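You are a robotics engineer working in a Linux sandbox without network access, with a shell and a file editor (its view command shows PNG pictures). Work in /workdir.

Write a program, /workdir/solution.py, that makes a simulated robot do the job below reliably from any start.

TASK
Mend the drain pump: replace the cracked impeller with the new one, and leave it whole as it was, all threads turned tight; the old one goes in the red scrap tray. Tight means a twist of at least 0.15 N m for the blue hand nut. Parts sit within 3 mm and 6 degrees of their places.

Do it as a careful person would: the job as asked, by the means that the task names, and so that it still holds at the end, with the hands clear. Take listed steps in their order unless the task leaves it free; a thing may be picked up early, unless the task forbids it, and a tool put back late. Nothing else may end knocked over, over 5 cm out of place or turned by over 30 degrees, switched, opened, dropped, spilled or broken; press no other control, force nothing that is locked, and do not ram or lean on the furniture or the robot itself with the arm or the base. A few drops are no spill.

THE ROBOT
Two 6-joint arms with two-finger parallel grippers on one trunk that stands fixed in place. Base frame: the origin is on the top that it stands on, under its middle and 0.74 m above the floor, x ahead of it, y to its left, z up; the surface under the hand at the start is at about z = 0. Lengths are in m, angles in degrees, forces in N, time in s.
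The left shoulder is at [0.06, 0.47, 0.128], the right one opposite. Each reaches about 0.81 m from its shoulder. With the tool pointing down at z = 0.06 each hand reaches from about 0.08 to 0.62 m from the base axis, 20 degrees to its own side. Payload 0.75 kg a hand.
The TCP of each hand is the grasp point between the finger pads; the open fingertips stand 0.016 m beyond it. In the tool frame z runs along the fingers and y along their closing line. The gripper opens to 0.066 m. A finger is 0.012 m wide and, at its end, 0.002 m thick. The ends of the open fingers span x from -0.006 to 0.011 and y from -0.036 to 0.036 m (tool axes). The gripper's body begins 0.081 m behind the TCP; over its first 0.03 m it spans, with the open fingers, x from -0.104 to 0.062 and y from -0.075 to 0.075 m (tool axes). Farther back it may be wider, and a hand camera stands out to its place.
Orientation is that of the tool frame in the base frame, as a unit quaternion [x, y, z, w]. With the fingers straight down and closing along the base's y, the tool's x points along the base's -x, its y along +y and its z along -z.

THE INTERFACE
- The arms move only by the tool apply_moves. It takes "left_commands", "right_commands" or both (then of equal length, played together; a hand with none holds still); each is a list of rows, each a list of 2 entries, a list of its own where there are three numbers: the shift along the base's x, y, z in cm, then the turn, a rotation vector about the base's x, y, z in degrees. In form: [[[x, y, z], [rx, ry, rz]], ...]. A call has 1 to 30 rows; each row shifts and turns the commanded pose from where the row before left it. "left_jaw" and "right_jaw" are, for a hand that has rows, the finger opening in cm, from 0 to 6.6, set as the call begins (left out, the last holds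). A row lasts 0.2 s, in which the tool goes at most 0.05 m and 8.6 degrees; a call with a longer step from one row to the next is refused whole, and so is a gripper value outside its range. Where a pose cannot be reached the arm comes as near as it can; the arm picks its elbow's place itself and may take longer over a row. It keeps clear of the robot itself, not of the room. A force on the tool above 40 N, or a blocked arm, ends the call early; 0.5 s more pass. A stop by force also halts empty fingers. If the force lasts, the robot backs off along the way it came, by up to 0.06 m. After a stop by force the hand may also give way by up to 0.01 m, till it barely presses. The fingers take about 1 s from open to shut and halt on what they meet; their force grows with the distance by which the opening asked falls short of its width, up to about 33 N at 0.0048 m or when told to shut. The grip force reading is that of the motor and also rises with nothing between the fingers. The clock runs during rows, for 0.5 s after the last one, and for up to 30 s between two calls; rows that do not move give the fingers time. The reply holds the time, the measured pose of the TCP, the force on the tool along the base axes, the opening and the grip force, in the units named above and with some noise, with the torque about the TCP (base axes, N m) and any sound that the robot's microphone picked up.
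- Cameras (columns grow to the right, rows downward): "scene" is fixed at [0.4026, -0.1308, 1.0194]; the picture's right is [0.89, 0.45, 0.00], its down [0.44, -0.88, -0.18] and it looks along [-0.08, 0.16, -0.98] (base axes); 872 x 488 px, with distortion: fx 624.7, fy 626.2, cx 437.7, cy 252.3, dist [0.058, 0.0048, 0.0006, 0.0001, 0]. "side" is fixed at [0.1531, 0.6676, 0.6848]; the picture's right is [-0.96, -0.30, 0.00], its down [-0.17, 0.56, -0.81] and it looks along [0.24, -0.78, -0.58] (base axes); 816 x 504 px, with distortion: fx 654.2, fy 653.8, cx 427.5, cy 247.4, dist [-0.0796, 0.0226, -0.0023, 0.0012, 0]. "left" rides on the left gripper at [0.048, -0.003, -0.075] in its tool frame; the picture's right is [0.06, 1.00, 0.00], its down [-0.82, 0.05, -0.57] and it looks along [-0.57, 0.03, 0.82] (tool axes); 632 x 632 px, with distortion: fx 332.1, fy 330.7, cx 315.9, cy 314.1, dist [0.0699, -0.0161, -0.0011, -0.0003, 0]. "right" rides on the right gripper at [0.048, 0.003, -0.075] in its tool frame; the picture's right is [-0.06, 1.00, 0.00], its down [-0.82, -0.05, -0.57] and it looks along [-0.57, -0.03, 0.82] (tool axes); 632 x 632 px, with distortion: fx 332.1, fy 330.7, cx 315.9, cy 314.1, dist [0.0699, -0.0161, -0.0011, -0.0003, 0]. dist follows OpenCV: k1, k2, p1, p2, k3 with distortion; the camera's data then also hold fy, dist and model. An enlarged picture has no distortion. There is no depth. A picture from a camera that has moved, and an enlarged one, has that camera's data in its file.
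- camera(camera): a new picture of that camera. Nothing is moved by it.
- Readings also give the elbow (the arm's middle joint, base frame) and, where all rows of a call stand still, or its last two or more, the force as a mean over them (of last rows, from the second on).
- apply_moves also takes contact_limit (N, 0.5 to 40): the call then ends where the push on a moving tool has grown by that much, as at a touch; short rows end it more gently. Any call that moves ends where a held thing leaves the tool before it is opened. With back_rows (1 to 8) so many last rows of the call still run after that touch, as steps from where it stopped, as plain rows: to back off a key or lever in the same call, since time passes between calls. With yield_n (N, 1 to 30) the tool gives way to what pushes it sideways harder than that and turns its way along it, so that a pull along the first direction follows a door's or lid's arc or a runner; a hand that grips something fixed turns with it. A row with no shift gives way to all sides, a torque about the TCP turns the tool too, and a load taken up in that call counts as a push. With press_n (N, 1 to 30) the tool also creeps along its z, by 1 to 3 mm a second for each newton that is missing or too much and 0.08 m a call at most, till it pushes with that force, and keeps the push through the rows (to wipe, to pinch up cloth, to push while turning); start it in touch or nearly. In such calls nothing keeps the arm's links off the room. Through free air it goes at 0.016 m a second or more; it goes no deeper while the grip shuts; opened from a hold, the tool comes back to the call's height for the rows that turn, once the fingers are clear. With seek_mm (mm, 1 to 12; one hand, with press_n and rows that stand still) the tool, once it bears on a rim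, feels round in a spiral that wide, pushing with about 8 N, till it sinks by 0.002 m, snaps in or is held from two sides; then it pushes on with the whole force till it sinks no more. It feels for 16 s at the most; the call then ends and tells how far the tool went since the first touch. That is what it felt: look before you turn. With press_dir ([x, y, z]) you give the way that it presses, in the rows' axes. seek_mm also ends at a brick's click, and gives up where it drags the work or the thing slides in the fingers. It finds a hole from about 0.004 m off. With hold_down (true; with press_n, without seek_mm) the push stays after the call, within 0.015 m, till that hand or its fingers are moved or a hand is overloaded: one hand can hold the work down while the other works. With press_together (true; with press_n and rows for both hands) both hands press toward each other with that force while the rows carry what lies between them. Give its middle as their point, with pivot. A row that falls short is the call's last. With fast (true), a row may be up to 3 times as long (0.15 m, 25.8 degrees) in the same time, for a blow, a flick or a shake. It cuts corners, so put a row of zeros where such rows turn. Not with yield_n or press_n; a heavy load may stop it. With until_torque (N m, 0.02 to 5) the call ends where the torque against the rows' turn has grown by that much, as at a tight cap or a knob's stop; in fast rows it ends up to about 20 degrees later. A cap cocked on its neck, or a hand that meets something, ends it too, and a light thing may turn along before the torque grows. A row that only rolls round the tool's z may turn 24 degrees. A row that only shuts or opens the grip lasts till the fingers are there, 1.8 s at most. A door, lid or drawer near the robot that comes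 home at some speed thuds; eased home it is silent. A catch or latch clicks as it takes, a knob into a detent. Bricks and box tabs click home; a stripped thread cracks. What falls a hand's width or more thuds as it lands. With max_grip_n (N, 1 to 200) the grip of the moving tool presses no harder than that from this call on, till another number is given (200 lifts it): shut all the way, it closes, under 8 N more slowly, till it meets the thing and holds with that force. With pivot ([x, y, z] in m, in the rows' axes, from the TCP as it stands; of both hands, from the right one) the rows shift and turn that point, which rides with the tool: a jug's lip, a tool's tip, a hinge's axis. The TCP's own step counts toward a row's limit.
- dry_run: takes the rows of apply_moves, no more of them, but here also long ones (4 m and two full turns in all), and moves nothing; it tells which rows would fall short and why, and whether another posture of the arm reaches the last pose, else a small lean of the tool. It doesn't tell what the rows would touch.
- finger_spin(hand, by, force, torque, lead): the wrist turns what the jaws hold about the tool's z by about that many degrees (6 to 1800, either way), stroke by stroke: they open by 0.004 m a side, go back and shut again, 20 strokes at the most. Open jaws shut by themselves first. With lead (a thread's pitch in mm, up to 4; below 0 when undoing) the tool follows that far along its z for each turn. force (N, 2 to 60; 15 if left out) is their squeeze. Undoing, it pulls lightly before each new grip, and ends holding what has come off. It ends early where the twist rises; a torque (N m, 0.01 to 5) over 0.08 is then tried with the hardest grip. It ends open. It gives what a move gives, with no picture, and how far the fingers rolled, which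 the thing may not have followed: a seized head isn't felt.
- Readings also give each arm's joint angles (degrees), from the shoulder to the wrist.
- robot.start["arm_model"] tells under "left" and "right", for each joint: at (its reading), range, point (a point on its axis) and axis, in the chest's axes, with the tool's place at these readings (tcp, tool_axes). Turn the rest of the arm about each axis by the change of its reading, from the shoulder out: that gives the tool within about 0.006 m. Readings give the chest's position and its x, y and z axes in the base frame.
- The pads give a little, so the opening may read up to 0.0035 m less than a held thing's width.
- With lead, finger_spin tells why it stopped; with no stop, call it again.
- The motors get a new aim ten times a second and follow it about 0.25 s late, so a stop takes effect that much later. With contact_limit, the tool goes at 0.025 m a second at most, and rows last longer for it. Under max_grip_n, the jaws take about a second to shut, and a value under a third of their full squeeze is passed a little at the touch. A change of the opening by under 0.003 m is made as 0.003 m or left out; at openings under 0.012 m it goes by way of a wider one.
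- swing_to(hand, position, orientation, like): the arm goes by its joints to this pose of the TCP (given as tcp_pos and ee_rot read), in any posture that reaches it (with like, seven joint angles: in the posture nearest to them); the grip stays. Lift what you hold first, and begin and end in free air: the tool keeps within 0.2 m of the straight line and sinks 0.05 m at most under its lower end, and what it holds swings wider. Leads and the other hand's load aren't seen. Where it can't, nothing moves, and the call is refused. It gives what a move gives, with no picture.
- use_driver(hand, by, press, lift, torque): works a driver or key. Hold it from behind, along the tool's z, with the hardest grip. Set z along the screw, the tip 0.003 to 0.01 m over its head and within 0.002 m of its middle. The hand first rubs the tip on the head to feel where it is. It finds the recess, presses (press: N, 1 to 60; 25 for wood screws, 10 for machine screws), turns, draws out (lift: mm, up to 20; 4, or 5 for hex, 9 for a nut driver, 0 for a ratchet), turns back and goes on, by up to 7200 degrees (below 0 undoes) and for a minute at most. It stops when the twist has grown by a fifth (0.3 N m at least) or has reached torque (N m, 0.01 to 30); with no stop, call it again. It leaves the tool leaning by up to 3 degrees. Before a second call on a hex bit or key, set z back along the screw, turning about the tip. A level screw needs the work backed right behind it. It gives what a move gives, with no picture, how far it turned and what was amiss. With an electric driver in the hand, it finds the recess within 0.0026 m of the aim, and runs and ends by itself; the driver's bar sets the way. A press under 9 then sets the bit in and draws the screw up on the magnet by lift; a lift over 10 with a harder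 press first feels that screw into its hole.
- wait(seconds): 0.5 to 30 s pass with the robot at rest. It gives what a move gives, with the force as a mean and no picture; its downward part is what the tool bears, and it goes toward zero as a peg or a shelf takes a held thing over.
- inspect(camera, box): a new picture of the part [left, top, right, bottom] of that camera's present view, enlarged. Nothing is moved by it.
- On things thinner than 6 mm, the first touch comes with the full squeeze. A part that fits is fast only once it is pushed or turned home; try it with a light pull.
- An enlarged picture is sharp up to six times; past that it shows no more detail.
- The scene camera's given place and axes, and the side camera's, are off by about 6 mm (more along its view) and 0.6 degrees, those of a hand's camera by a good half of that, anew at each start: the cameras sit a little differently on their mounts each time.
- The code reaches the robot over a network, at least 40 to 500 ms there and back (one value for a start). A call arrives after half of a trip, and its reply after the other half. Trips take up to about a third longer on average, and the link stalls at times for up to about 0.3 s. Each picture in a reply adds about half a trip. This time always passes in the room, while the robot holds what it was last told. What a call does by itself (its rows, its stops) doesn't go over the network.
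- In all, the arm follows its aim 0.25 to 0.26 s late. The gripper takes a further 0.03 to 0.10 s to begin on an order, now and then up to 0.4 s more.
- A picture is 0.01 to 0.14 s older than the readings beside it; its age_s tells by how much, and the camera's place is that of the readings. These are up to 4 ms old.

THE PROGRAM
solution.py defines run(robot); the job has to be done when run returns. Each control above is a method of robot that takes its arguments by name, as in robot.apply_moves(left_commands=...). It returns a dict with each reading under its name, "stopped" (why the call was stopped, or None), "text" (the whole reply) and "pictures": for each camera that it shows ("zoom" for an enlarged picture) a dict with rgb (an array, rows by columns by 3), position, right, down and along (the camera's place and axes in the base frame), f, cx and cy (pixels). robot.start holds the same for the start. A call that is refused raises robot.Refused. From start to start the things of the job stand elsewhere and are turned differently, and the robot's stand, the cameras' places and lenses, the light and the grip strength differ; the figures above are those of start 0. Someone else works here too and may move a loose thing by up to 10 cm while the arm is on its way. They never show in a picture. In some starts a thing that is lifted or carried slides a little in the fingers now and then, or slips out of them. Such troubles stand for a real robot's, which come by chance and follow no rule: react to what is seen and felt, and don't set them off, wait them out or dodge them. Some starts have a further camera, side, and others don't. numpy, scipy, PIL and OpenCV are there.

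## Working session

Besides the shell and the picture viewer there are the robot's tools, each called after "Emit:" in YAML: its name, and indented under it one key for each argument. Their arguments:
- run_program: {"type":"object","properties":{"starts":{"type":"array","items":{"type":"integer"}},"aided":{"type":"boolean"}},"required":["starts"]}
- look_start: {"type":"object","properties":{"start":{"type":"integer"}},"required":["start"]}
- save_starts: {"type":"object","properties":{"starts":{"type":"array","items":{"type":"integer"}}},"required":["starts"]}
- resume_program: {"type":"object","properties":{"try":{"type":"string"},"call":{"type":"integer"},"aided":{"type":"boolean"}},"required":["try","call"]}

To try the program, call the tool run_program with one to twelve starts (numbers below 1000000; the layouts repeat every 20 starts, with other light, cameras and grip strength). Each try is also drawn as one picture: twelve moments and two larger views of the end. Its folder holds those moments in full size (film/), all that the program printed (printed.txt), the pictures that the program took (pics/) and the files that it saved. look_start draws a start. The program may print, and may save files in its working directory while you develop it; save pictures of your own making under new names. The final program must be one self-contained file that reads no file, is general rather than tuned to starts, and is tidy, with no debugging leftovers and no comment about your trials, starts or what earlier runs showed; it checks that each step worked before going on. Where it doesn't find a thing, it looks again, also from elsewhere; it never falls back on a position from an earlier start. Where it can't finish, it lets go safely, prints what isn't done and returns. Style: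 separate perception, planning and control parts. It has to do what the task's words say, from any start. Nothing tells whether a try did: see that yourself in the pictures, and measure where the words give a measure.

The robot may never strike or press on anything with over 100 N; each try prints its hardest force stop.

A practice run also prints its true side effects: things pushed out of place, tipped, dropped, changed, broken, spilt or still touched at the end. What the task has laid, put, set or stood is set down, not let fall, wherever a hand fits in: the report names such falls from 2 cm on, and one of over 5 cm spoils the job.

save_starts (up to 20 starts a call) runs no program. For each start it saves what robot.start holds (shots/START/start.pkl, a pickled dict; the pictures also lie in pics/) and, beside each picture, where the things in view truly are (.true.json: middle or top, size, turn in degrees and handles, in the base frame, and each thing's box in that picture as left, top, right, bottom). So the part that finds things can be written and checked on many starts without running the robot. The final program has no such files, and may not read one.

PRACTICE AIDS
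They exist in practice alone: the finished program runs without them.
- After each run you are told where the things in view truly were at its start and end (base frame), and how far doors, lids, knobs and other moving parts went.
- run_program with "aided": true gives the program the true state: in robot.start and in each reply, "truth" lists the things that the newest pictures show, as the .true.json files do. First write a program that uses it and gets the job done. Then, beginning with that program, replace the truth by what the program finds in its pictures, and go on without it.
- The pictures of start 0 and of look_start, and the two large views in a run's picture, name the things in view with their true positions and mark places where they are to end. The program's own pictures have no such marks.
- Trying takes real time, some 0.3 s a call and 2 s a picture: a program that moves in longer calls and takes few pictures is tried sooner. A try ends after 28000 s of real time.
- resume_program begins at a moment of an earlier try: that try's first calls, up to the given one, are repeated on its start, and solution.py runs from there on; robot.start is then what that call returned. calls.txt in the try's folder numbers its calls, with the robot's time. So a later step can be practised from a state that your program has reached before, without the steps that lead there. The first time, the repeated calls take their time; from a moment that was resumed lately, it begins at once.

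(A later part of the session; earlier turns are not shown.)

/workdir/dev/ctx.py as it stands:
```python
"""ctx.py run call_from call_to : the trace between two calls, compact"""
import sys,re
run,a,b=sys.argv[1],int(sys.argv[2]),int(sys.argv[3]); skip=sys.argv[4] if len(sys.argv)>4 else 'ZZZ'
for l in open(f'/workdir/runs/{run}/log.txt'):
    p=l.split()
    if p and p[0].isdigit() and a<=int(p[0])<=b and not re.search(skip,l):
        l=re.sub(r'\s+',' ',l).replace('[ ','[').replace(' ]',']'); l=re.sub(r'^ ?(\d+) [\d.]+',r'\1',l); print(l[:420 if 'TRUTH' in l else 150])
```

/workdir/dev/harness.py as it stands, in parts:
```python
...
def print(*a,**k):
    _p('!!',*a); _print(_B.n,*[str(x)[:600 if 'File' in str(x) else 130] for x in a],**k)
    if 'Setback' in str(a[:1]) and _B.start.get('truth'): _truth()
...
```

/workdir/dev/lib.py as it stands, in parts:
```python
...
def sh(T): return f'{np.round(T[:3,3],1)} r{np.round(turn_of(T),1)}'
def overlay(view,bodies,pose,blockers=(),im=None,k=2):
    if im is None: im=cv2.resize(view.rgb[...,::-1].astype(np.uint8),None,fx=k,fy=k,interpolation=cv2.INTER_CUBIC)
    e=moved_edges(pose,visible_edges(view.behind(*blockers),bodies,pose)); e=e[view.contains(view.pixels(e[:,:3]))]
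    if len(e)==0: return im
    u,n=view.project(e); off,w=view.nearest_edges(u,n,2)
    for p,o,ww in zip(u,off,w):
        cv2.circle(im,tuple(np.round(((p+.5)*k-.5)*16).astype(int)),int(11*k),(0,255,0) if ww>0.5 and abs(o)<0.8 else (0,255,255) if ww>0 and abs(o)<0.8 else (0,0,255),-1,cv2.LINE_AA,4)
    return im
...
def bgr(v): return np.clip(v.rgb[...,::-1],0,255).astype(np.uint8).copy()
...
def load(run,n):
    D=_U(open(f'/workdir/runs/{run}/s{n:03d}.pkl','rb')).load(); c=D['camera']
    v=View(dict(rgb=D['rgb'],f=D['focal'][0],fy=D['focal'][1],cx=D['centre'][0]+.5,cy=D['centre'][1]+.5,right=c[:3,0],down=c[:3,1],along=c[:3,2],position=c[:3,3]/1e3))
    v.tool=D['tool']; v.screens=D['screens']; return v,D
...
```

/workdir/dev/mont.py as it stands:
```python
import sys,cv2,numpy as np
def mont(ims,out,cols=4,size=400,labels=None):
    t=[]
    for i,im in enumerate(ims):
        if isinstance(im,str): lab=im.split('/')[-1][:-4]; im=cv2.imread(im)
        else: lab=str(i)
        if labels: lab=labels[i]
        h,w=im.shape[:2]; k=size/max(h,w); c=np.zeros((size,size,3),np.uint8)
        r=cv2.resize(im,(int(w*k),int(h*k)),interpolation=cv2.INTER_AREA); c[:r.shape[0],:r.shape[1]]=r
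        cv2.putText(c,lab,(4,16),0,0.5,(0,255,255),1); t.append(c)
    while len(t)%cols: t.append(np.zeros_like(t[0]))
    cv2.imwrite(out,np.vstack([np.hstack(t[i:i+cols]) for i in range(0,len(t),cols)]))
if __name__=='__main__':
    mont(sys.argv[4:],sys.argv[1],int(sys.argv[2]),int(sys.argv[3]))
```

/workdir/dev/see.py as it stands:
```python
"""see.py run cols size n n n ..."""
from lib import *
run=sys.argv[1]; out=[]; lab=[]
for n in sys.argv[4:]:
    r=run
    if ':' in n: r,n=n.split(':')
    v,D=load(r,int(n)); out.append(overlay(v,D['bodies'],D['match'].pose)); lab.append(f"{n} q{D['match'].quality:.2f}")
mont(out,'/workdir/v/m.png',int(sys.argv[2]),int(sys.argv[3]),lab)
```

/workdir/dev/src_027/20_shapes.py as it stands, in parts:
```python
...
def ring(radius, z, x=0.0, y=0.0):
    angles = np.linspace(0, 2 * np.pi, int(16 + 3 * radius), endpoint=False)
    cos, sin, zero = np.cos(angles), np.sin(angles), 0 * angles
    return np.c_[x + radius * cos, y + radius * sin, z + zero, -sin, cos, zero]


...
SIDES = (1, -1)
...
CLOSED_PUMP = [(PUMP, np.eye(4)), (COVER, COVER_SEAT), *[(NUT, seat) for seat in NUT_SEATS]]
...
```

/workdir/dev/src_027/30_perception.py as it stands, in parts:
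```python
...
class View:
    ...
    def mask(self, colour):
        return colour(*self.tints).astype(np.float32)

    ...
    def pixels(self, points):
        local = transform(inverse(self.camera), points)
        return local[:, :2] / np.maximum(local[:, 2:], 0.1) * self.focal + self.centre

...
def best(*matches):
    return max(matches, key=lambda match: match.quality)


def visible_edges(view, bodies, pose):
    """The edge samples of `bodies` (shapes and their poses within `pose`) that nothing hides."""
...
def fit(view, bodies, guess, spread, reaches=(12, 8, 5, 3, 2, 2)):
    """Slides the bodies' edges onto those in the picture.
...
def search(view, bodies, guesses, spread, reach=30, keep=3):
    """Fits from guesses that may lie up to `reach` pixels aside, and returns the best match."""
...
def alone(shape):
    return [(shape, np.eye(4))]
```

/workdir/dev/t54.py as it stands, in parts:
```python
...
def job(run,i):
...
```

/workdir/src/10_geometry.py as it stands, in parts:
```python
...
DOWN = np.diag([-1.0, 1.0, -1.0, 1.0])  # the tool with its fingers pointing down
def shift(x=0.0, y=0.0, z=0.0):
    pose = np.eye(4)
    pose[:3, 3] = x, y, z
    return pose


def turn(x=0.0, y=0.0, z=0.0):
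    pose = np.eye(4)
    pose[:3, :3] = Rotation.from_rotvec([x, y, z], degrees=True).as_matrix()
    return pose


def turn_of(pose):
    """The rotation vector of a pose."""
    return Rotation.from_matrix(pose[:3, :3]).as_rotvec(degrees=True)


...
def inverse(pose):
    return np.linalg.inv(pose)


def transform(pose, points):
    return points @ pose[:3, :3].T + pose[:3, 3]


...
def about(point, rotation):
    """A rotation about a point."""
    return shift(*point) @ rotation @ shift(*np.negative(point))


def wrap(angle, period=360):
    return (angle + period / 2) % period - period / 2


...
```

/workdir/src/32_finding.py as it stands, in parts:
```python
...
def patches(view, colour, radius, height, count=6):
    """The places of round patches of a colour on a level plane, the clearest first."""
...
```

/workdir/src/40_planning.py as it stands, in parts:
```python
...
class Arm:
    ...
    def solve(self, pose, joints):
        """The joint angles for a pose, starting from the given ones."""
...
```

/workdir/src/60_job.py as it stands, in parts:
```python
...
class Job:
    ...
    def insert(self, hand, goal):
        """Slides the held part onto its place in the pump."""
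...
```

```bash
cd /workdir; python3 dev/see.py 030_start73 3 520 3 4 5 030_start52:52 030_start52:49; ls runs/030_start52/pics | tail -40 | head -20; grep -n "" runs/030_start52/calls.txt | sed -n 360,366p | cut -c1-150
```

```text
470_zoom.json
470_zoom.png
473_zoom.json
473_zoom.png
477_zoom.json
477_zoom.png
481_zoom.json
481_zoom.png
489_zoom.json
489_zoom.png
495_zoom.json
495_zoom.png
498_zoom.json
498_zoom.png
502_zoom.json
502_zoom.png
506_zoom.json
506_zoom.png
509_zoom.json
509_zoom.png
360:360 582.4 s apply_moves
361:361 583.6 s apply_moves
362:362 584.1 s inspect
363:363 588.5 s apply_moves
364:364 589.8 s apply_moves
365:365 590.3 s inspect
366:366 592.7 s apply_moves
```

View /workdir/v/m.png

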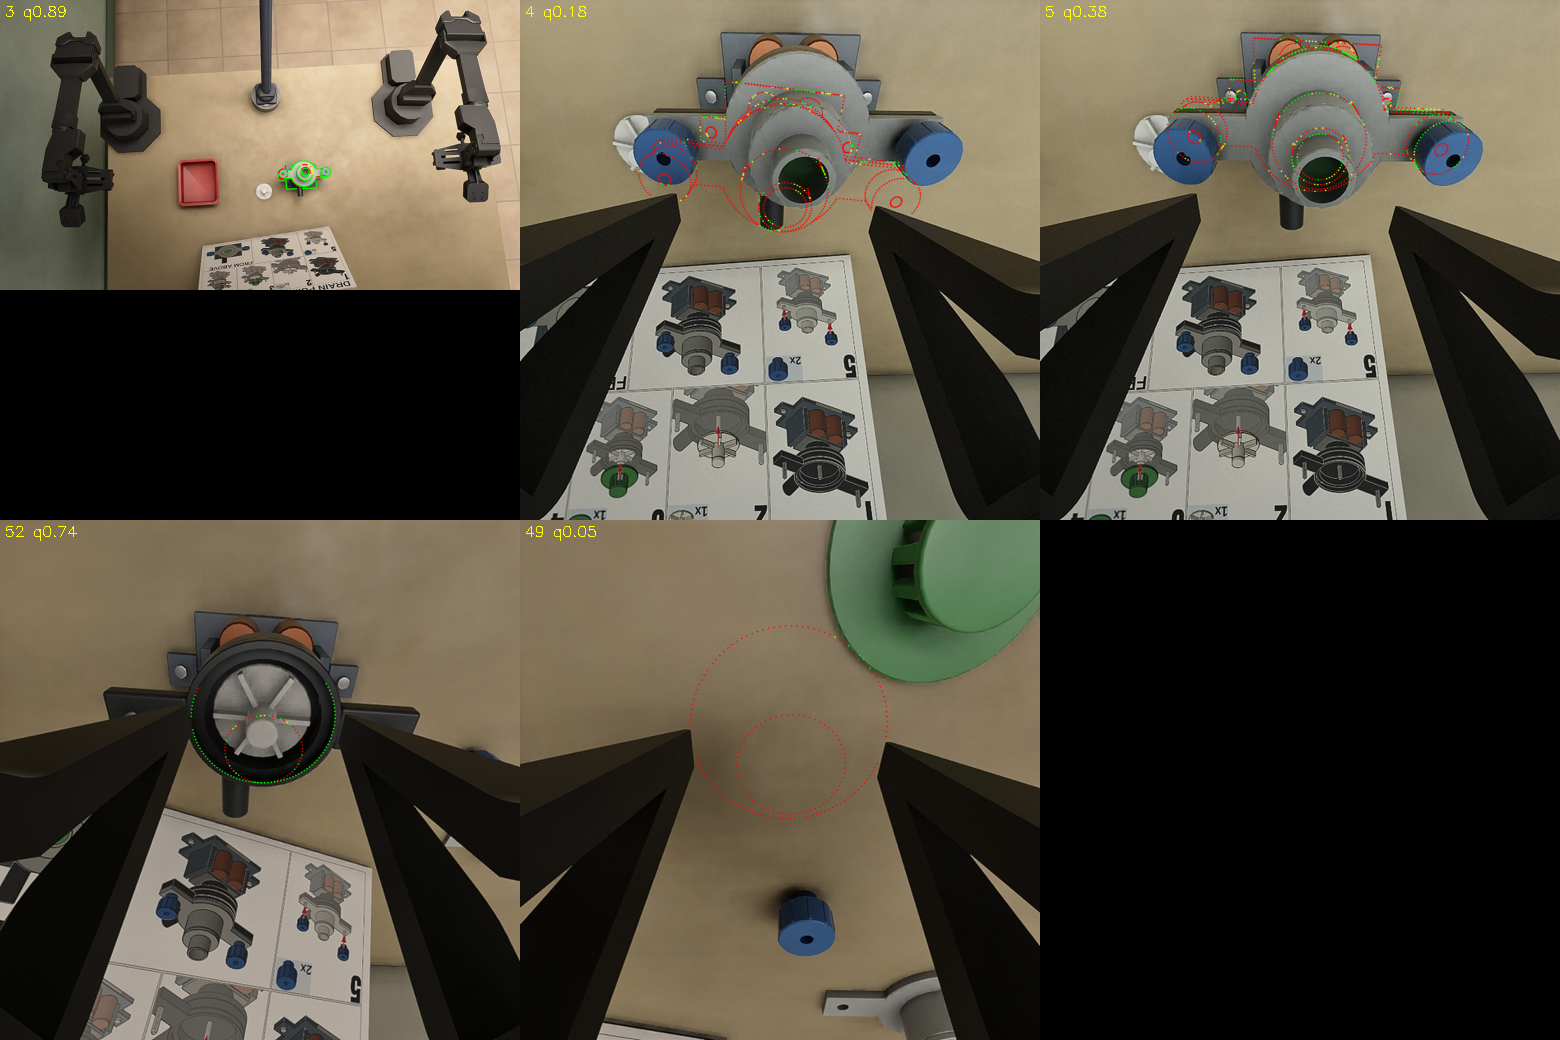

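```bash
cd /workdir; cat > /tmp/a.py <<'E'
import sys; sys.path.insert(0,'/workdir/dev')
from t54 import *
j=job('030_start52',7); a=j.hands[0].arm
print(a.ranges.T, a.reach, a.shoulder)
for d in (100,120,140,160,180,200,250):
    for z in (25,70,150):
        for lean in (0,20):
            pose=shift(60+d*0.7,470-d*0.7,z)@turn(z=-45)@turn(y=lean)@DOWN
            q=wrap(a.solve(pose,a.start)); print(d,z,lean,q,((a.ranges[:,0]<q)&(q<a.ranges[:,1])).all(),np.abs(a.pose(q)-pose).max()<.1)
v,D=load('030_start73',5)
g=D['guesses'][len(D['guesses'])//2]
pump=shift(293.7,98.4,0)
t=time.time()
m=search(v,CLOSED_PUMP,[shift(x,y,0)@pump for x in range(-60,61,20) for y in (-20,0,20)],(12,12,10,3,3,4),reach=60,keep=8)
print(m.quality,sh(m.pose),time.time()-t,sh(v.tool), sh(shift(280,100)@inverse(m.pose)@v.tool@DOWN))
E
python3 /tmp/a.py; grep -h "corr" runs/030_*/log.txt | awk '{print}' | grep -E "^ +(1[0-9]|2[0-9]) " | cut -c1-120 | head -30
```

```text
[[-169.  -98.    8. -169.  -99. -169.]
 [ 169.   64.  172.  169.  120.  169.]] 587.8902505650384 [ 60.2 470.  127.9]
100 25 0 [ 45.14 -40.03 164.83   0.    55.24   0.1 ] True True
100 25 20 [ 45.08 -18.37 155.19   0.03  63.22   0.02] True True
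100 70 0 [ 45.14 -47.88 158.07   0.    69.84   0.1 ] True True
100 70 20 [ 45.08 -27.09 150.34   0.03  76.8    0.03] True True
100 150 0 [ 45.14 -52.29 143.96   0.    88.36   0.1 ] True True
100 150 20 [ 45.08 -35.26 138.67   0.03  96.63   0.04] True True
120 25 0 [ 45.11 -33.64 161.95   0.    51.73   0.07] True True
120 25 20 [ 45.07 -14.25 151.61   0.03  62.67   0.01] True True
120 70 0 [ 45.11 -41.78 155.69   0.    66.13   0.07] True True
120 70 20 [ 45.07 -22.54 147.1    0.03  75.48   0.02] True True
120 150 0 [ 45.11 -47.32 142.16   0.    85.2    0.07] True True
120 150 20 [ 45.07 -30.81 135.96   0.03  94.89   0.03] True True
140 25 0 [ 45.1  -28.06 158.84   0.    49.25   0.06] True True
140 25 20 [ 45.06 -10.46 147.94   0.03  62.56   0.01] True True
140 70 0 [ 45.1  -36.19 153.04   0.    63.19   0.06] True True
140 70 20 [ 45.06 -18.3  143.7    0.03  74.64   0.01] True True
140 150 0 [ 45.1  -42.51 140.09   0.    82.46   0.06] True True
140 150 20 [ 45.06 -26.54 133.05   0.02  93.53   0.02] True True
160 25 0 [ 45.08 -23.1  155.56   0.    47.58   0.05] True True
160 25 20 [ 45.06  -6.92 144.16   0.03  62.8    0.01] True True
160 70 0 [ 45.08 -31.06 150.16   0.    60.93   0.05] True True
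160 70 20 [ 45.06 -14.32 140.17   0.02  74.2    0.01] True True
160 150 0 [ 45.08 -37.88 137.77   0.    80.15   0.05] True True
160 150 20 [ 45.06 -22.43 129.94   0.02  92.53   0.02] True True
180 25 0 [ 45.07 -18.63 152.14   0.    46.53   0.04] True True
180 25 20 [ 45.05  -3.56 140.28   0.02  63.32   0.  ] True True
180 70 0 [ 45.07 -26.31 147.09   0.    59.26   0.04] True True
180 70 20 [ 45.05 -10.56 136.5    0.02  74.09   0.01] True True
180 150 0 [ 45.07 -33.41 135.22   0.    78.23   0.04] True True
180 150 20 [ 45.05 -18.47 126.66   0.02  91.85   0.01] True True
200 25 0 [ 45.07 -14.54 148.59   0.    45.99   0.03] True True
200 25 20 [ 45.05  -0.36 136.31   0.02  64.08  -0.  ] True True
200 70 0 [ 45.07 -21.89 143.84   0.    58.08   0.03] True True
200 70 20 [ 45.05  -6.96 132.71   0.02  74.29   0.  ] True True
200 150 0 [ 45.07 -29.12 132.46   0.    76.69   0.03] True True
200 150 20 [ 45.05 -14.63 123.2    0.02  91.46   0.01] True True
250 25 0 [ 45.05  -5.45 139.21   0.    46.27   0.01] True True
250 25 20 [ 45.04   7.27 125.93   0.02  66.85  -0.01] True True
250 70 0 [ 45.05 -11.93 135.07   0.    56.89   0.01] True True
250 70 20 [ 45.04   1.54 122.65   0.02  75.85  -0.  ] True True
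250 150 0 [ 45.05 -19.   124.71   0.    74.33   0.01] True True
250 150 20 [ 45.04  -5.41 113.77   0.02  91.67  -0.  ] True True
0.4998471736907959 [264.1 106.    3.2] r[-1.3 -0.   1.1] 1.1927375793457031 [274.2  98.2 197.6] r[  0.1 179.7   0. ] [289.9  87.7 194.2] r[ 1.3 -0.3 -1.2]
  15   17.0   corr [ 0.   0.  -2.5] [ 1.4 -2.9 -0. ] 0.6 at [251.8  52.2 193. ] lean[2.9 1.6] yaw-1 
  24   28.6         corr [ 4.5 -3.3  0.9] [-2.3 -1.4 -0. ] -3.3 at [244.9   4.6 195.3] lean[ 1.5 -2.1] yaw3 
  15   23.5   corr [0. 0. 1.] [-2.2 -1.1  0. ] 0.3 at [274.  104.  197.5] lean[ 1.2 -2.5] yaw-1 
  15   15.6   corr [ 0.   0.  -2.5] [-1.  -0.9 -0. ] -7.4 at [160.8  84.  192.3] lean[ 1.2 -1. ] yaw7 
  24   30.8         corr [ 8.9 -0.9 -0.3] [-1.6 -0.7 -0. ] -0.3 at [159.5  34.8 194. ] lean[ 0.8 -1.6] yaw0 
  15   20.0   corr [ 0.   0.  -1.9] [-0.2  0.7 -0. ] 0.8 at [216.5 103.6 193.9] lean[-0.7 -0.3] yaw-1 
  24   31.1         corr [-0.2  3.5  1. ] [ 0.8 -2.3  0. ] 1.1 at [189.7  30.6 193.4] lean[2.2 0.3] yaw-1 
  15   18.1   corr [0. 0. 0.] [ 0.1  0.6 -0. ] 3.2 at [320.   97.8 196.1] lean[-0.3 -0.5] yaw-3 
  15   16.5   corr [-0.   0.  -0.1] [ 1.3 -2.6  0. ] 0.8 at [262.4 108.  197.4] lean[2.9 0.9] yaw-1 
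  15   20.9   corr [0.  0.  1.9] [0.4 0.1 0. ] 3.0 at [268.7  98.4 196.5] lean[-0.1  0.1] yaw-3 
  24   33.9         corr [-4.5 -2.2  1.8] [ 1.5  1.8 -0. ] 1.7 at [238.1   7.2 193.3] lean[-1.9  1.2] yaw68 
  15   15.8   corr [ 0.   0.  -1.1] [ 1.9  0.9 -0. ] -1.8 at [254.6 101.3 196.2] lean[-0.7  1.5] yaw2 
  24   27.1         corr [ -1.1 -11.   -2.6] [-0.8  1.3 -0. ] 3.1 at [243.1  -1.1 189.5] lean[-1.  -0.6] yaw66 
  15   17.5   corr [0.  0.  1.3] [-1.5 -1.   0. ] 0.5 at [322.8  39.7 196.7] lean[ 1.  -1.7] yaw-1 
  24   29.9         corr [ 7.   2.1 -0.8] [-2.2 -2.3  0. ] -1.2 at [285.7  -7.5 194.3] lean[ 2.3 -2.5] yaw1 
  15   20.1   corr [0.  0.  0.6] [-0.  2. -0.] -1.7 at [262.6  39.2 197.8] lean[-1.7 -0.6] yaw2 
  24   33.8         corr [  1.5 -10.7  -0.8] [-0.7  1.2 -0. ] 0.7 at [246.7  -1.1 193.8] lean[-1.1 -0.9] yaw-1 
  15   18.2   corr [0.  0.  0.5] [-2.   2.8 -0.1] 1.2 at [267.6  95.8 198.4] lean[-2.4 -2.4] yaw-1 
```

```bash
cd /workdir; python3 dev/ctx.py 030_start65 368 390 | cut -c1-260; echo; python3 dev/ctx.py 030_start79 505 536 'travel|> ' | cut -c1-300
```

```text
371 settle miss [0.2 0.2 0.2] [0. -0.1 -0.1] 
372 search#52 SIEVE 1 q=0.89 n=135 d [-0. 0.1 0.1] [-0.2 0.1 -0.1] at [-0. 0.1 26.7] 
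372 search#53 PUMP 2 q=0.97 n=520 d [0.5 0.2 -0.1] [0. -0. 0.] at [278.5 97.9 -0.1] 
372 corr [-0.8 -1. 1.8] [0.4 0.1 0.] 3.1 at [277.6 97.6 124.] lean[0.5 -0.2] yaw-0 held [0. 0.1 -26.7] r[0.2 0.6 0.1] 
372 > feel_in left w=32.9 
373 step miss [0.1 -1.1 0.5] z 121.3 F [-0.5 1.6 6.3] 
374 step miss [-0.1 -1. 2.5] z 120.1 F [-0.3 -1.6 9.9] 
375 step miss [-0.1 -0.6 4.4] z 118.8 F [0.4 1.4 17.3] 
376 search#54 SIEVE 1 q=0.90 n=151 d [-1.3 -0.3 -0.6] [1.2 -5. 2.1] at [-1.4 -0.3 26.1] 
376 search#55 PUMP 2 q=0.96 n=486 d [-0.1 0.2 -0.] [-0. 0. 0.] at [277.9 97.8 -0.] 
376 corr [-0.7 -1.2 1.8] [0.5 0. 0.] 3.1 at [277.8 96.8 118.8] lean[0.7 -0.3] yaw-0 held [1.4 -0.3 -26.1] r[-1.3 -4.4 0.1] 
378 step miss [0.7 -0.5 0.6] z 118.4 F [5.4 -6.8 2.2] 
379 step miss [1. -0.3 1.2] z 116.2 F [5.2 -5.7 4.5] 
380 step miss [1.2 -0.6 3.1] z 114.7 F [3.4 -3.5 15.1] 
381 search#56 SIEVE 1 q=0.91 n=105 d [1.1 -0.2 -1.4] [-0.5 1.2 1.8] at [-0.3 -0.2 24.7] 
381 search#57 PUMP 2 q=0.95 n=502 d [0.1 0.1 -0.1] [0. 0. 0.] at [278.2 97.8 -0.1] 
381 corr [-0.8 -1.2 2.] [0.5 0. 0.] 3.2 at [276.5 98.4 114.9] lean[1. -0.7] yaw0 held [0.3 -0.2 -24.7] r[0.4 -3.2 0.2] 
381 > let_go 
384 > check_seated left w=48.8 sieve 
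385 search#58 PUMP 2 q=0.97 n=564 d [-0.3 -0.5 0.1] [0. -0. -0.1] at [277.8 97.1 0.1] 
385 corr [-0.6 -0.7 1.9] [0.4 0. 0.] 3.1 at [275.3 100.5 132.2] lean[0.9 -0.2] yaw0 
385 search#59 SIEVE 1 q=0.83 n=128 d [-0. 0.5 0.5] [0.5 0.8 0.1] at [277.1 98.4 90.8] 
385 !! Setback: the sieve doesn't sit on its place. 
386 TRUTH [('impeller', [280, 99, 92], -92.0, 0), ('ff sieve', [279, 101, 103], -91.0, 0), ('mp cover', [262, 321, 27], -90.0, 0), ('hand nut', [362, 281, 13], -91.0, 0), ('hand nut', [123, 221, 13], -75.0, 0), ('impeller', [282, -245, 18], -151.0, 0), ('rap t
386 > free_hands 

506 roll 324 [284.7 164.7 124.6] lean[0.2 -0.] yaw104 F [-1.1 0.2 -1.1] T [-0.03, -0.02, 0.01] w 42.7 
506 settle miss [-0. -0.7 -0.2] [-0. -0.2 -0.] 
509 step miss [0. -0.1 1.9] z 124.6 F [-0.6 0.6 12.9] 
511 roll -324 [284.7 164.9 123.6] lean[0.1 -0.1] yaw142 F [0.4 -0.2 13.9] T [0.15, 0.16, 0.04] w 25.9 
514 roll 324 [284.5 164.6 123.7] lean[0.2 -0.3] yaw105 F [-0.6 0.3 -0.5] T [-0.17, -0.09, -0.01] w 43.0 
514 settle miss [-0.2 -0.8 -0.2] [-0.3 -0.2 -0.] 
517 step miss [0. 0. 2.] z 123.8 F [0.3 1.3 13.9] 
519 roll -324 [284.6 165.1 122.3] lean[0.1 -0.3] yaw142 F [-0.2 0. 13.6] T [0.17, 0.19, 0.05] w 25.9 
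522 roll 324 [284.3 165.1 122.5] lean[-0.1 -0.4] yaw105 F [1.4 -1.9 -0.8] T [0.12, 0.12, 0.02] w 42.7 
522 settle miss [-0.4 -0.3 -1.] [-0.4 0.1 -0.] 
525 step miss [0. 0. 2.] z 122.6 F [0. 0.3 14.7] 
526 STOP stopped in row 30 (left hand): the torque grew by the amount asked; the commanded pose is now the measured one 
526 roll -324 [284.4 165. 121.7] lean[0.1 -0.5] yaw-120 F [-1.2 0.9 -0.3] T [-0.12, -0.15, -0.26] w 25.7 
527 roll -3 [284.4 165. 121.7] lean[0. -0.4] yaw-121 F [0.4 -0.5 0.2] T [0.22, 0.1, 0.28] w 25.7 
528 roll -3 [284.4 165. 121.7] lean[-0. -0.5] yaw-123 F [-0.7 -0.3 0.2] T [0.24, 0.06, 0.28] w 25.7 
529 roll -3 [284.4 165.1 121.7] lean[-0.2 -0.5] yaw-126 F [-0.6 -0.3 -0.2] T [0.11, 0.11, 0.41] w 25.7 
535 search#83 PUMP 4 q=0.77 n=446 d [0.5 -0. -4.4] [0.6 0. 0.4] at [284.7 99.3 -4.4] 
535 corr [0.3 1.1 3.9] [-2.5 2.4 -0.] 0.7 at [285.4 167.4 153.2] lean[0.1 -0.5] yaw0 
535 search#84 NUT 1 q=0.97 n=119 d [-0.1 1.4 4.] [-0.3 -0.2 -0.] at [284.6 166.8 104.] 
535 !! Setback: the hand nut doesn't sit on its place. 
536 TRUTH [('impeller', [281, 100, 92], -90.0, 0), ('ff sieve', [279, 100, 103], -88.0, 0), ('mp cover', [281, 100, 121], -90.0, 0), ('hand nut', [280, 166, 113], -123.0, 0), ('hand nut', [96, 43, 13], -72.0, 0), ('impeller', [283, -240, 18], -148.0, 0), ('rap tray', [280, -240, 18], -90.0, 0)] 
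```

```bash
cd /workdir; grep -n "search#" runs/030_start65/log.txt | sed -n 60,72p | cut -c1-140; python3 dev/see.py 030_start65 2 760 59 030_start79:83
```

```text
331: 385  518.1     search#59 SIEVE 1 q=0.83 n=128 d [-0.   0.5  0.5] [0.5 0.8 0.1] at [277.1  98.4  90.8]
343: 394  532.0         search#60 PUMP 3 q=0.96 n=906 d [-0.4 -0.9  0. ] [-0.  -0.  -0.1] at [277.7  96.8   0. ]
346: 398  535.9       search#61 PUMP 3 q=0.94 n=820 d [0.3 1.  0.3] [-0.   0.   0.1] at [278.4  98.7   0.3]
349: 401  538.4       search#62 PUMP 3 q=0.88 n=661 d [ 0.2  0.  -0.6] [-0. -0.  0.] at [278.3  97.7  -0.6]
355: 406  543.5       search#63 SIEVE 1 q=0.92 n=130 d [0.8 0.  1.1] [-0.1  4.4  0.2] at [ 0.6  0.  26.1]
359: 409  546.5       search#64 SIEVE 1 q=0.93 n=129 d [ 0.  0. -0.] [-0.1  0.1  0.1] at [ 0.6  0.  26.1]
360: 409  546.5       search#65 PUMP 2 q=0.97 n=584 d [-0.3  0.1  0.3] [ 0.1  0.  -0. ] at [277.8  97.7   0.3]
363: 411  548.0       search#66 SIEVE 1 q=0.91 n=129 d [-0.  0.  0.] [ 0. -0. -0.] at [ 0.6  0.  26.1]
364: 411  548.0       search#67 PUMP 2 q=0.95 n=540 d [ 0.3 -0.2 -0.3] [-0. -0.  0.] at [278.3  97.5  -0.3]
371: 416  552.5       search#68 SIEVE 1 q=0.95 n=134 d [-1.2 -0.4 -0.6] [ 1.4 -4.6  0.1] at [-0.6 -0.4 25.5]
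372: 416  552.5       search#69 PUMP 2 q=0.94 n=505 d [-0.2  0.7  0.2] [-0. -0.  0.] at [277.9  98.3   0.2]
378: 422  558.0       search#70 SIEVE 1 q=0.88 n=101 d [ 0.6 -0.2 -1.1] [-0.3  0.2  6. ] at [ 0.  -0.2 24.4]
379: 422  558.0       search#71 PUMP 2 q=0.95 n=515 d [-0.1 -0.4 -0.1] [ 0. -0.  0.] at [277.9  97.3  -0.1]
```

View /workdir/v/m.png

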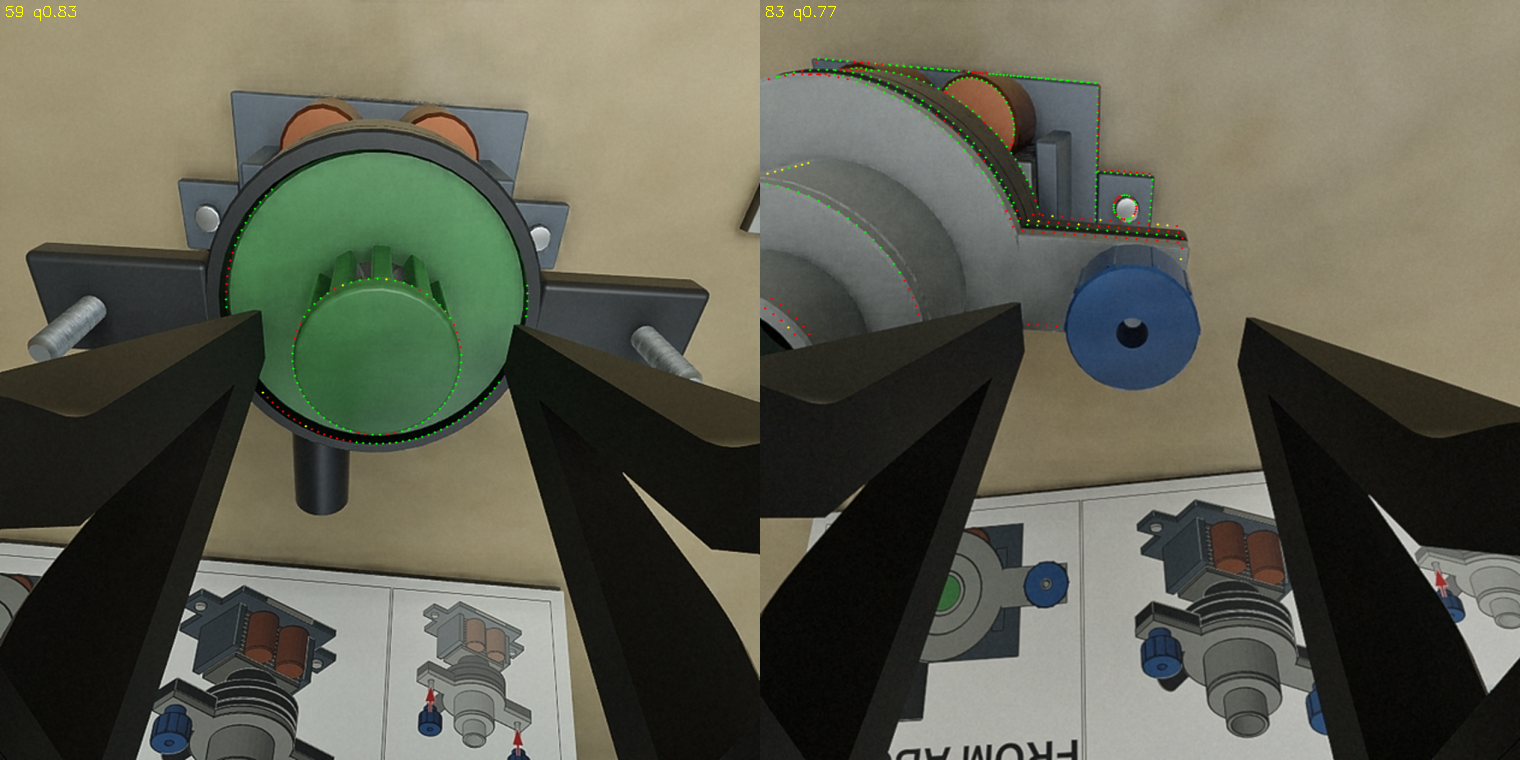

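```bash
cd /workdir; cat > dev/t55.py <<'E'
import sys,time,re; sys.path.insert(0,'/workdir/dev')
from lib import *
from multiprocessing import Pool
def items(pat,shape,lo=0.5,hi=0.9):
    out=[]
    for r in sorted(glob.glob('/workdir/runs/'+pat)):
        for l in open(r+'/log.txt'):
            m=re.search(r'search#(\d+) (\S+) (\d+) q=([\d.]+) n=(\d+)',l)
            if m and m[2]==shape and lo<=float(m[4])<hi: out.append((os.path.basename(r),int(m[1])))
    return out
def one(it):
    v,D=load(*it)
    if v.tool is None or len(D['guesses'])>1: return None
    m=D['match']; g=D['guesses'][0]; B=D['bodies']; sp=D['spread']; rng=np.random.default_rng(0)
    tight=fit(v,B,g,sp,reaches=(8,5,3,2,2))
    c=v.tool[:3,3]
    ms=[fit(v,B,shift(*rng.normal(size=3)*(1,1,2.5))@about(c,turn(*rng.normal(size=3)*(1,1,1)))@(m.pose if k%2 else g),sp) for k in range(16)]
    b=best(m,tight,*ms)
    d=(b.pose@inverse(m.pose)); dc=transform(d,c)-c
    return it,m.quality,tight.quality,b.quality,m.samples,dc,turn_of(d)
if __name__=='__main__':
    its=items('030_*','PUMP'); print(len(its))
    with Pool(2) as P: R=[r for r in P.map(one,its) if r]
    print(len(R))
    for r in R:
        if r[3]>r[1]+0.03: print(r[0],'%.2f %.2f %.2f'%r[1:4],*r[4:])
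E
OMP_NUM_THREADS=1 OPENBLAS_NUM_THREADS=1 timeout 570 python3 dev/t55.py
```

```text
270
220
('030_start54', 3) 0.54 0.21 0.88 888 [ 2.85 -0.65  1.71] [0.69 3.11 0.12]
('030_start58', 85) 0.66 0.70 0.70 332 [ 0.11 -0.26  0.1 ] [0.31 0.13 0.19]
('030_start58', 91) 0.65 0.66 0.71 346 [-0.05 -0.04 -0.03] [ 0.28 -0.12  0.02]
('030_start58', 141) 0.83 0.83 0.87 604 [-0.45 -0.02 -0.04] [ 0.02 -0.08  0.29]
('030_start58', 142) 0.85 0.83 0.89 553 [-0.61  0.41  0.31] [-0.17 -0.46  0.26]
('030_start65', 133) 0.89 0.89 0.92 475 [-0.39 -0.2   1.83] [-0.29  0.06 -0.36]
('030_start69', 45) 0.80 0.80 0.84 470 [-0.04 -0.19  0.01] [ 0.26 -0.08  0.14]
('030_start75', 104) 0.86 0.87 0.90 251 [-0.01 -0.28 -0.07] [0.55 0.   0.09]
('030_start75', 116) 0.89 0.92 0.92 191 [ 0.   -0.08 -0.1 ] [0.14 0.05 0.  ]
('030_start75', 122) 0.82 0.95 0.95 264 [ 0.09 -0.03 -0.25] [-0.12  0.24 -0.05]
('030_start76', 79) 0.73 0.93 0.93 260 [ 2.85 -0.95 -0.61] [0.28 0.95 0.06]
('030_start79', 83) 0.77 0.89 0.89 446 [-0.22  1.89  4.15] [-0.44 -0.13 -0.16]
('030_start79', 92) 0.88 0.93 0.93 439 [-0.2  -0.48  0.65] [ 0.47 -0.06  0.09]
```

```bash
cd /workdir; cat > /tmp/a.py <<'E'
import sys; sys.path.insert(0,'/workdir/dev')
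from t54 import *
v,D=load('030_start73',5)
pump=shift(293.7,98.4,0)
print([sh(p) for p in patches(v,is_grey,38,108)],[sh(p) for p in patches(v,is_blue,13.5,122)])
for yaw in (-8,-4,0,4,8):
  for z in (-10,0,10):
    m=search(v,CLOSED_PUMP,[shift(x,y,z)@pump@turn(z=yaw) for x in range(-50,-9,10) for y in (0,)],(12,12,10,3,3,4),reach=60,keep=3)
    print(yaw,z,round(m.quality,2),sh(m.pose), sh(shift(280,100)@inverse(m.pose)@v.tool@DOWN))
print(sh(inverse(v.tool)@v.camera))
E
python3 /tmp/a.py
```

```text
['[262. 112.   0.] r[0. 0. 0.]', '[720. 254.   0.] r[0. 0. 0.]', '[514. 184.   0.] r[0. 0. 0.]', '[732. 112.   0.] r[0. 0. 0.]', '[638. 232.   0.] r[0. 0. 0.]', '[ 684. -112.    0.] r[0. 0. 0.]'] ['[270.  42.   0.] r[0. 0. 0.]', '[264. 176.   0.] r[0. 0. 0.]', '[454. 110.   0.] r[0. 0. 0.]', '[448.  66.   0.] r[0. 0. 0.]', '[420.  16.   0.] r[0. 0. 0.]']
-8 -10 0.25 [282.8 105.3  -2.1] r[-0.4 -0.5 -8. ] [274.3  90.6 199.7] r[0.4 0.2 7.9]
-8 0 0.24 [252.6 103.4   7.3] r[-1.8  0.2 -8.2] [301.8  91.8 190.2] r[ 1.8 -0.5  8.1]
-8 10 0.32 [264.4 108.4   2.9] r[ 0.1 -0.2 -8.2] [291.8  91.5 194.7] r[-0.  -0.1  8.1]
-4 -10 0.37 [263.5 110.2 -14.2] r[-0.1  0.   3.2] [290.   86.9 211.8] r[ 0.1 -0.3 -3.3]
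-4 0 0.33 [259.8 115.3  -7.4] r[ 0.7  0.7 -3.9] [292.9  86.4 205.4] r[-0.7 -1.   3.8]
-4 10 0.32 [258.  104.2   5.7] r[-1.2  0.  -3.5] [296.6  90.9 191.8] r[ 1.3 -0.3  3.4]
0 -10 0.5 [264.1 106.    2.9] r[-1.2  0.   1.1] [289.9  87.8 194.5] r[ 1.2 -0.3 -1.2]
0 0 0.5 [264.1 106.    3.2] r[-1.3 -0.   1.1] [289.9  87.7 194.2] r[ 1.3 -0.3 -1.2]
0 10 0.5 [264.2 106.    2.8] r[-1.3 -0.1  0.9] [290.1  87.6 194.5] r[ 1.3 -0.2 -1. ]
4 -10 0.49 [264.8 106.7   0.3] r[-0.8 -0.4  3.6] [290.2  87.9 197.1] r[ 0.8  0.1 -3.7]
4 0 0.55 [261.5 105.8   3.1] r[-1.6  2.2  3.2] [284.6  86.6 194.5] r[ 1.6 -2.5 -3.3]
4 10 0.51 [263.4 106.1   4. ] r[-1.2  0.4  1.6] [289.   87.8 193.5] r[ 1.2 -0.7 -1.7]
8 -10 0.47 [264.3 107.   -0.4] r[-0.7 -0.2  1.9] [290.1  88.3 197.8] r[ 0.8 -0.1 -2. ]
8 0 0.49 [264.7 106.    2.6] r[-1.3 -0.4  0.8] [290.6  87.6 194.7] r[ 1.3  0.1 -0.9]
8 10 0.49 [264.7 105.9   3. ] r[-1.3 -0.4  0.7] [290.6  87.6 194.3] r[ 1.3  0.1 -0.8]
[ 47.3  -2.  -72.7] r[-28.2 -26.3  83.3]
```

```bash
cd /workdir; cat > /tmp/a.py <<'E'
import sys; sys.path.insert(0,'/workdir/dev')
from t54 import *
v,D=load('030_start73',5)
pump=shift(264,108,0)
ms=[]
for x,y,z in product((-5,0,5),(-8,-4,0,4,8),(0,4)):
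    m=search(v,CLOSED_PUMP,[shift(z=h)@about((264,108,108),turn(x,y,z))@pump for h in (-10,0,10)],(12,12,10,3,3,4),reach=40,keep=2); ms.append(m)
    if m.quality>0.55: print(x,y,z,round(m.quality,2),sh(m.pose), sh(shift(280,100)@inverse(m.pose)@v.tool@DOWN))
m=best(*ms)
cv2.imwrite('/workdir/v/m.png',overlay(v,CLOSED_PUMP,m.pose)[:700])
E
python3 /tmp/a.py
```

```text
-5 4 4 0.88 [252.6 105.6   3.5] r[-1.4  6.8  2.8] [278.   87.4 195.1] r[ 1.4 -7.1 -2.9]
-5 8 0 0.89 [252.5 105.6   3.5] r[-1.4  6.8  2.8] [277.9  87.4 195.1] r[ 1.4 -7.1 -2.9]
-5 8 4 0.88 [252.5 105.6   3.5] r[-1.4  6.8  2.8] [277.9  87.4 195.1] r[ 1.4 -7.1 -2.9]
0 4 0 0.88 [252.6 105.6   3.5] r[-1.4  6.8  2.8] [278.   87.4 195.1] r[ 1.4 -7.1 -2.9]
0 4 4 0.88 [252.9 105.7   3.5] r[-1.4  6.6  2.8] [278.2  87.4 195. ] r[ 1.4 -6.9 -2.9]
0 8 0 0.88 [252.5 105.6   3.5] r[-1.4  6.8  2.8] [277.9  87.4 195.1] r[ 1.4 -7.1 -2.9]
0 8 4 0.89 [252.5 105.6   3.5] r[-1.4  6.8  2.8] [277.9  87.4 195.1] r[ 1.4 -7.1 -2.9]
5 8 0 0.71 [252.1 108.    3.8] r[0.1 7.1 3.2] [277.5  89.8 195.1] r[-0.  -7.4 -3.2]
5 8 4 0.89 [252.5 105.6   3.5] r[-1.4  6.8  2.8] [277.9  87.4 195.1] r[ 1.4 -7.1 -2.9]
```

View /workdir/v/m.png

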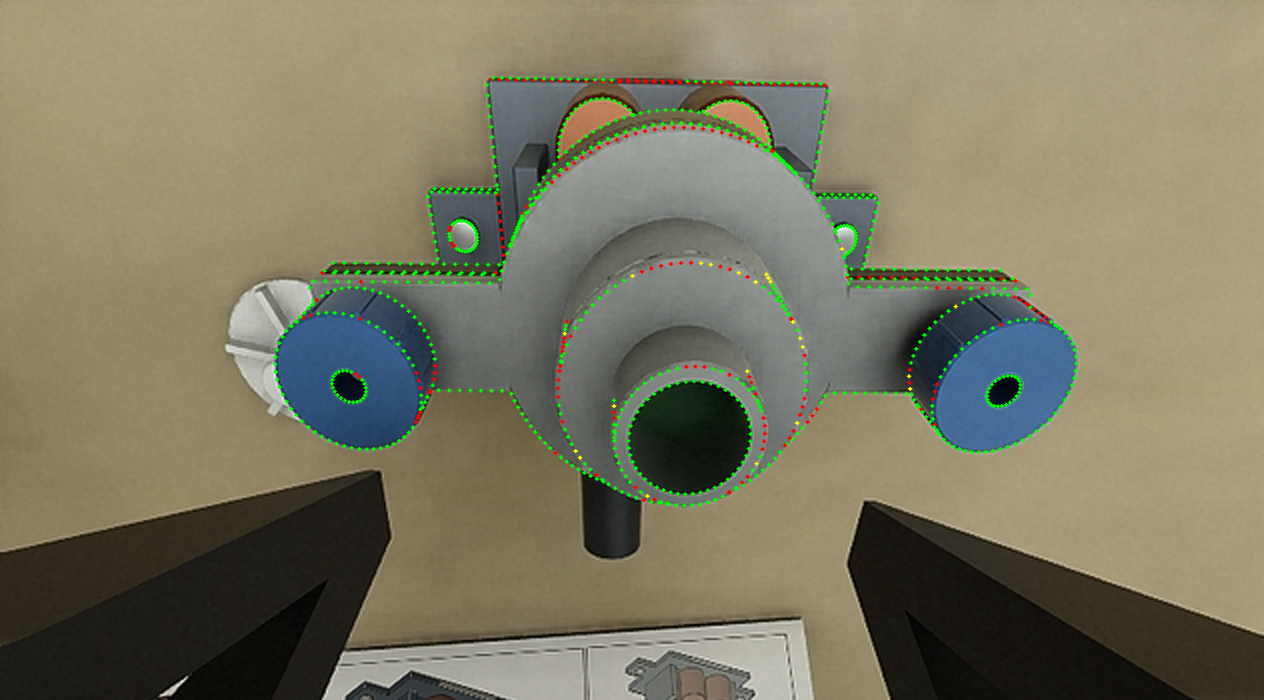

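```bash
cd /workdir; cat > dev/t56.py <<'E'
from t55 import *
def share(v,shape,pose,colour):
    px=v.pixels(transform(pose,visible_edges(v,alone(shape),pose)[:,:3]))
    if len(px)==0: return 0
    px=np.round(px+0.15*(px.mean(0)-px)).astype(int)
    return v.mask(colour)[px[:,1],px[:,0]].mean()
def one(it):
    v,D=load(*it[:2]); m=D['match']
    if np.allclose(v.screens[0][1],np.eye(4)) if v.screens else True: return None
    cs={'NUT':[is_blue],'COVER':[is_grey],'SIEVE':[is_green],'IMPELLER':[is_white,is_brown]}[it[2]]
    s=[share(v,D['bodies'][0][0],m.pose,c) for c in cs]
    return it,m.quality,max(s),int(np.argmax(s)),m.pose[2,3]
if __name__=='__main__':
    for name in ('NUT','COVER','SIEVE','IMPELLER'):
        its=[(*i,name) for i in items('030_*',name,0.55,1.1)+items('027_*',name,0.55,1.1)]
        with Pool(2) as P: R=[r for r in P.map(one,its) if r]
        for c in (0,1):
            x=[r[2] for r in R if r[3]==c]
            if x: print(name,c,len(x),np.percentile(x,[0,1,5,25,50]))
        for r in sorted(R,key=lambda r:r[2])[:14]: print('   ',r[0][:2],'q%.2f s%.2f %d z%.0f'%r[1:])
E
OMP_NUM_THREADS=1 OPENBLAS_NUM_THREADS=1 timeout 570 python3 dev/t56.py
cat > /tmp/a.py <<'E'
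import sys; sys.path.insert(0,'/workdir/dev')
from t54 import *
v,D=load('030_start73',3)
im=cv2.resize(bgr(v),None,fx=2,fy=2,interpolation=cv2.INTER_CUBIC)
for s in SIDES:
  for r,z,c in ((100,0,(0,0,255)),(60,60,(0,255,0)),(50,130,(255,255,0))):
    for p in v.pixels(ring(r,z,60+13,470*s)[::4,:3]): cv2.circle(im,tuple((p*2).astype(int)),1,c,-1)
cv2.imwrite('/workdir/v/m.png',im[:640])
E
python3 /tmp/a.py
```

```text
NUT 0 238 [0.41 0.71 0.74 0.82 0.85]
    ('027_start40', 107) q0.91 s0.41 0 z12
    ('027_start40', 106) q0.93 s0.52 0 z11
    ('027_start40', 102) q0.90 s0.71 0 z11
    ('027_start40', 103) q0.91 s0.71 0 z12
    ('027_start42', 150) q0.86 s0.73 0 z-1
    ('027_start44', 96) q0.94 s0.73 0 z-1
    ('030_start42', 74) q0.89 s0.73 0 z-1
    ('027_start42', 177) q0.92 s0.73 0 z106
    ('030_start65', 116) q0.95 s0.73 0 z0
    ('027_start40', 122) q0.86 s0.73 0 z103
    ('027_start42', 165) q0.86 s0.73 0 z8
    ('030_start79', 70) q0.93 s0.74 0 z1
    ('030_start42', 75) q0.88 s0.74 0 z-1
    ('030_start57', 21) q0.91 s0.75 0 z1
COVER 0 120 [0.4  0.43 0.67 0.83 0.85]
    ('027_start54', 66) q0.80 s0.40 0 z1
    ('027_start54', 76) q0.80 s0.43 0 z3
    ('027_start54', 87) q0.81 s0.44 0 z2
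    ('027_start46', 63) q0.87 s0.47 0 z0
    ('027_start54', 73) q0.76 s0.66 0 z1
    ('027_start54', 23) q0.73 s0.67 0 z2
    ('027_start54', 24) q0.73 s0.67 0 z2
    ('027_start54', 65) q0.73 s0.68 0 z1
    ('027_start54', 75) q0.76 s0.68 0 z3
    ('027_start54', 72) q0.68 s0.68 0 z3
    ('027_start54', 64) q0.73 s0.68 0 z1
    ('027_start54', 83) q0.67 s0.69 0 z5
    ('027_start54', 82) q0.66 s0.70 0 z5
    ('027_start54', 86) q0.71 s0.71 0 z5
SIEVE 0 104 [0. 0. 0. 1. 1.]
    ('030_start52', 52) q0.74 s0.00 0 z94
    ('030_start52', 56) q0.74 s0.00 0 z94
    ('030_start52', 60) q0.72 s0.00 0 z94
    ('030_start52', 64) q0.68 s0.00 0 z94
    ('030_start52', 68) q0.73 s0.00 0 z94
    ('030_start52', 72) q0.73 s0.00 0 z94
    ('030_start52', 76) q0.74 s0.00 0 z94
    ('030_start75', 82) q0.57 s0.54 0 z25
    ('030_start75', 83) q0.71 s0.80 0 z10
    ('027_start46', 48) q0.85 s0.99 0 z2
    ('030_start75', 87) q0.87 s0.99 0 z2
    ('030_start65', 87) q0.90 s0.99 0 z89
    ('027_start40', 66) q0.88 s0.99 0 z88
    ('027_start58', 78) q0.93 s0.99 0 z88
IMPELLER 0 164 [0.17 0.2  0.37 0.68 0.88]
IMPELLER 1 31 [0.98 0.98 0.99 0.99 1.  ]
    ('027_start46', 36) q0.70 s0.17 0 z2
    ('027_start46', 37) q0.71 s0.17 0 z2
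    ('027_start40', 37) q0.71 s0.21 0 z1
    ('027_start40', 38) q0.73 s0.22 0 z1
    ('030_start42', 38) q0.77 s0.29 0 z-1
    ('030_start57', 50) q0.85 s0.31 0 z79
    ('027_start57', 57) q0.92 s0.32 0 z78
    ('030_start79', 36) q0.76 s0.35 0 z1
    ('027_start42', 67) q0.83 s0.37 0 z5
    ('030_start75', 37) q0.81 s0.39 0 z-3
    ('027_start48', 37) q0.84 s0.39 0 z0
    ('027_start46', 46) q0.87 s0.39 0 z78
    ('027_start57', 44) q0.81 s0.40 0 z2
    ('030_start57', 39) q0.85 s0.43 0 z2
```

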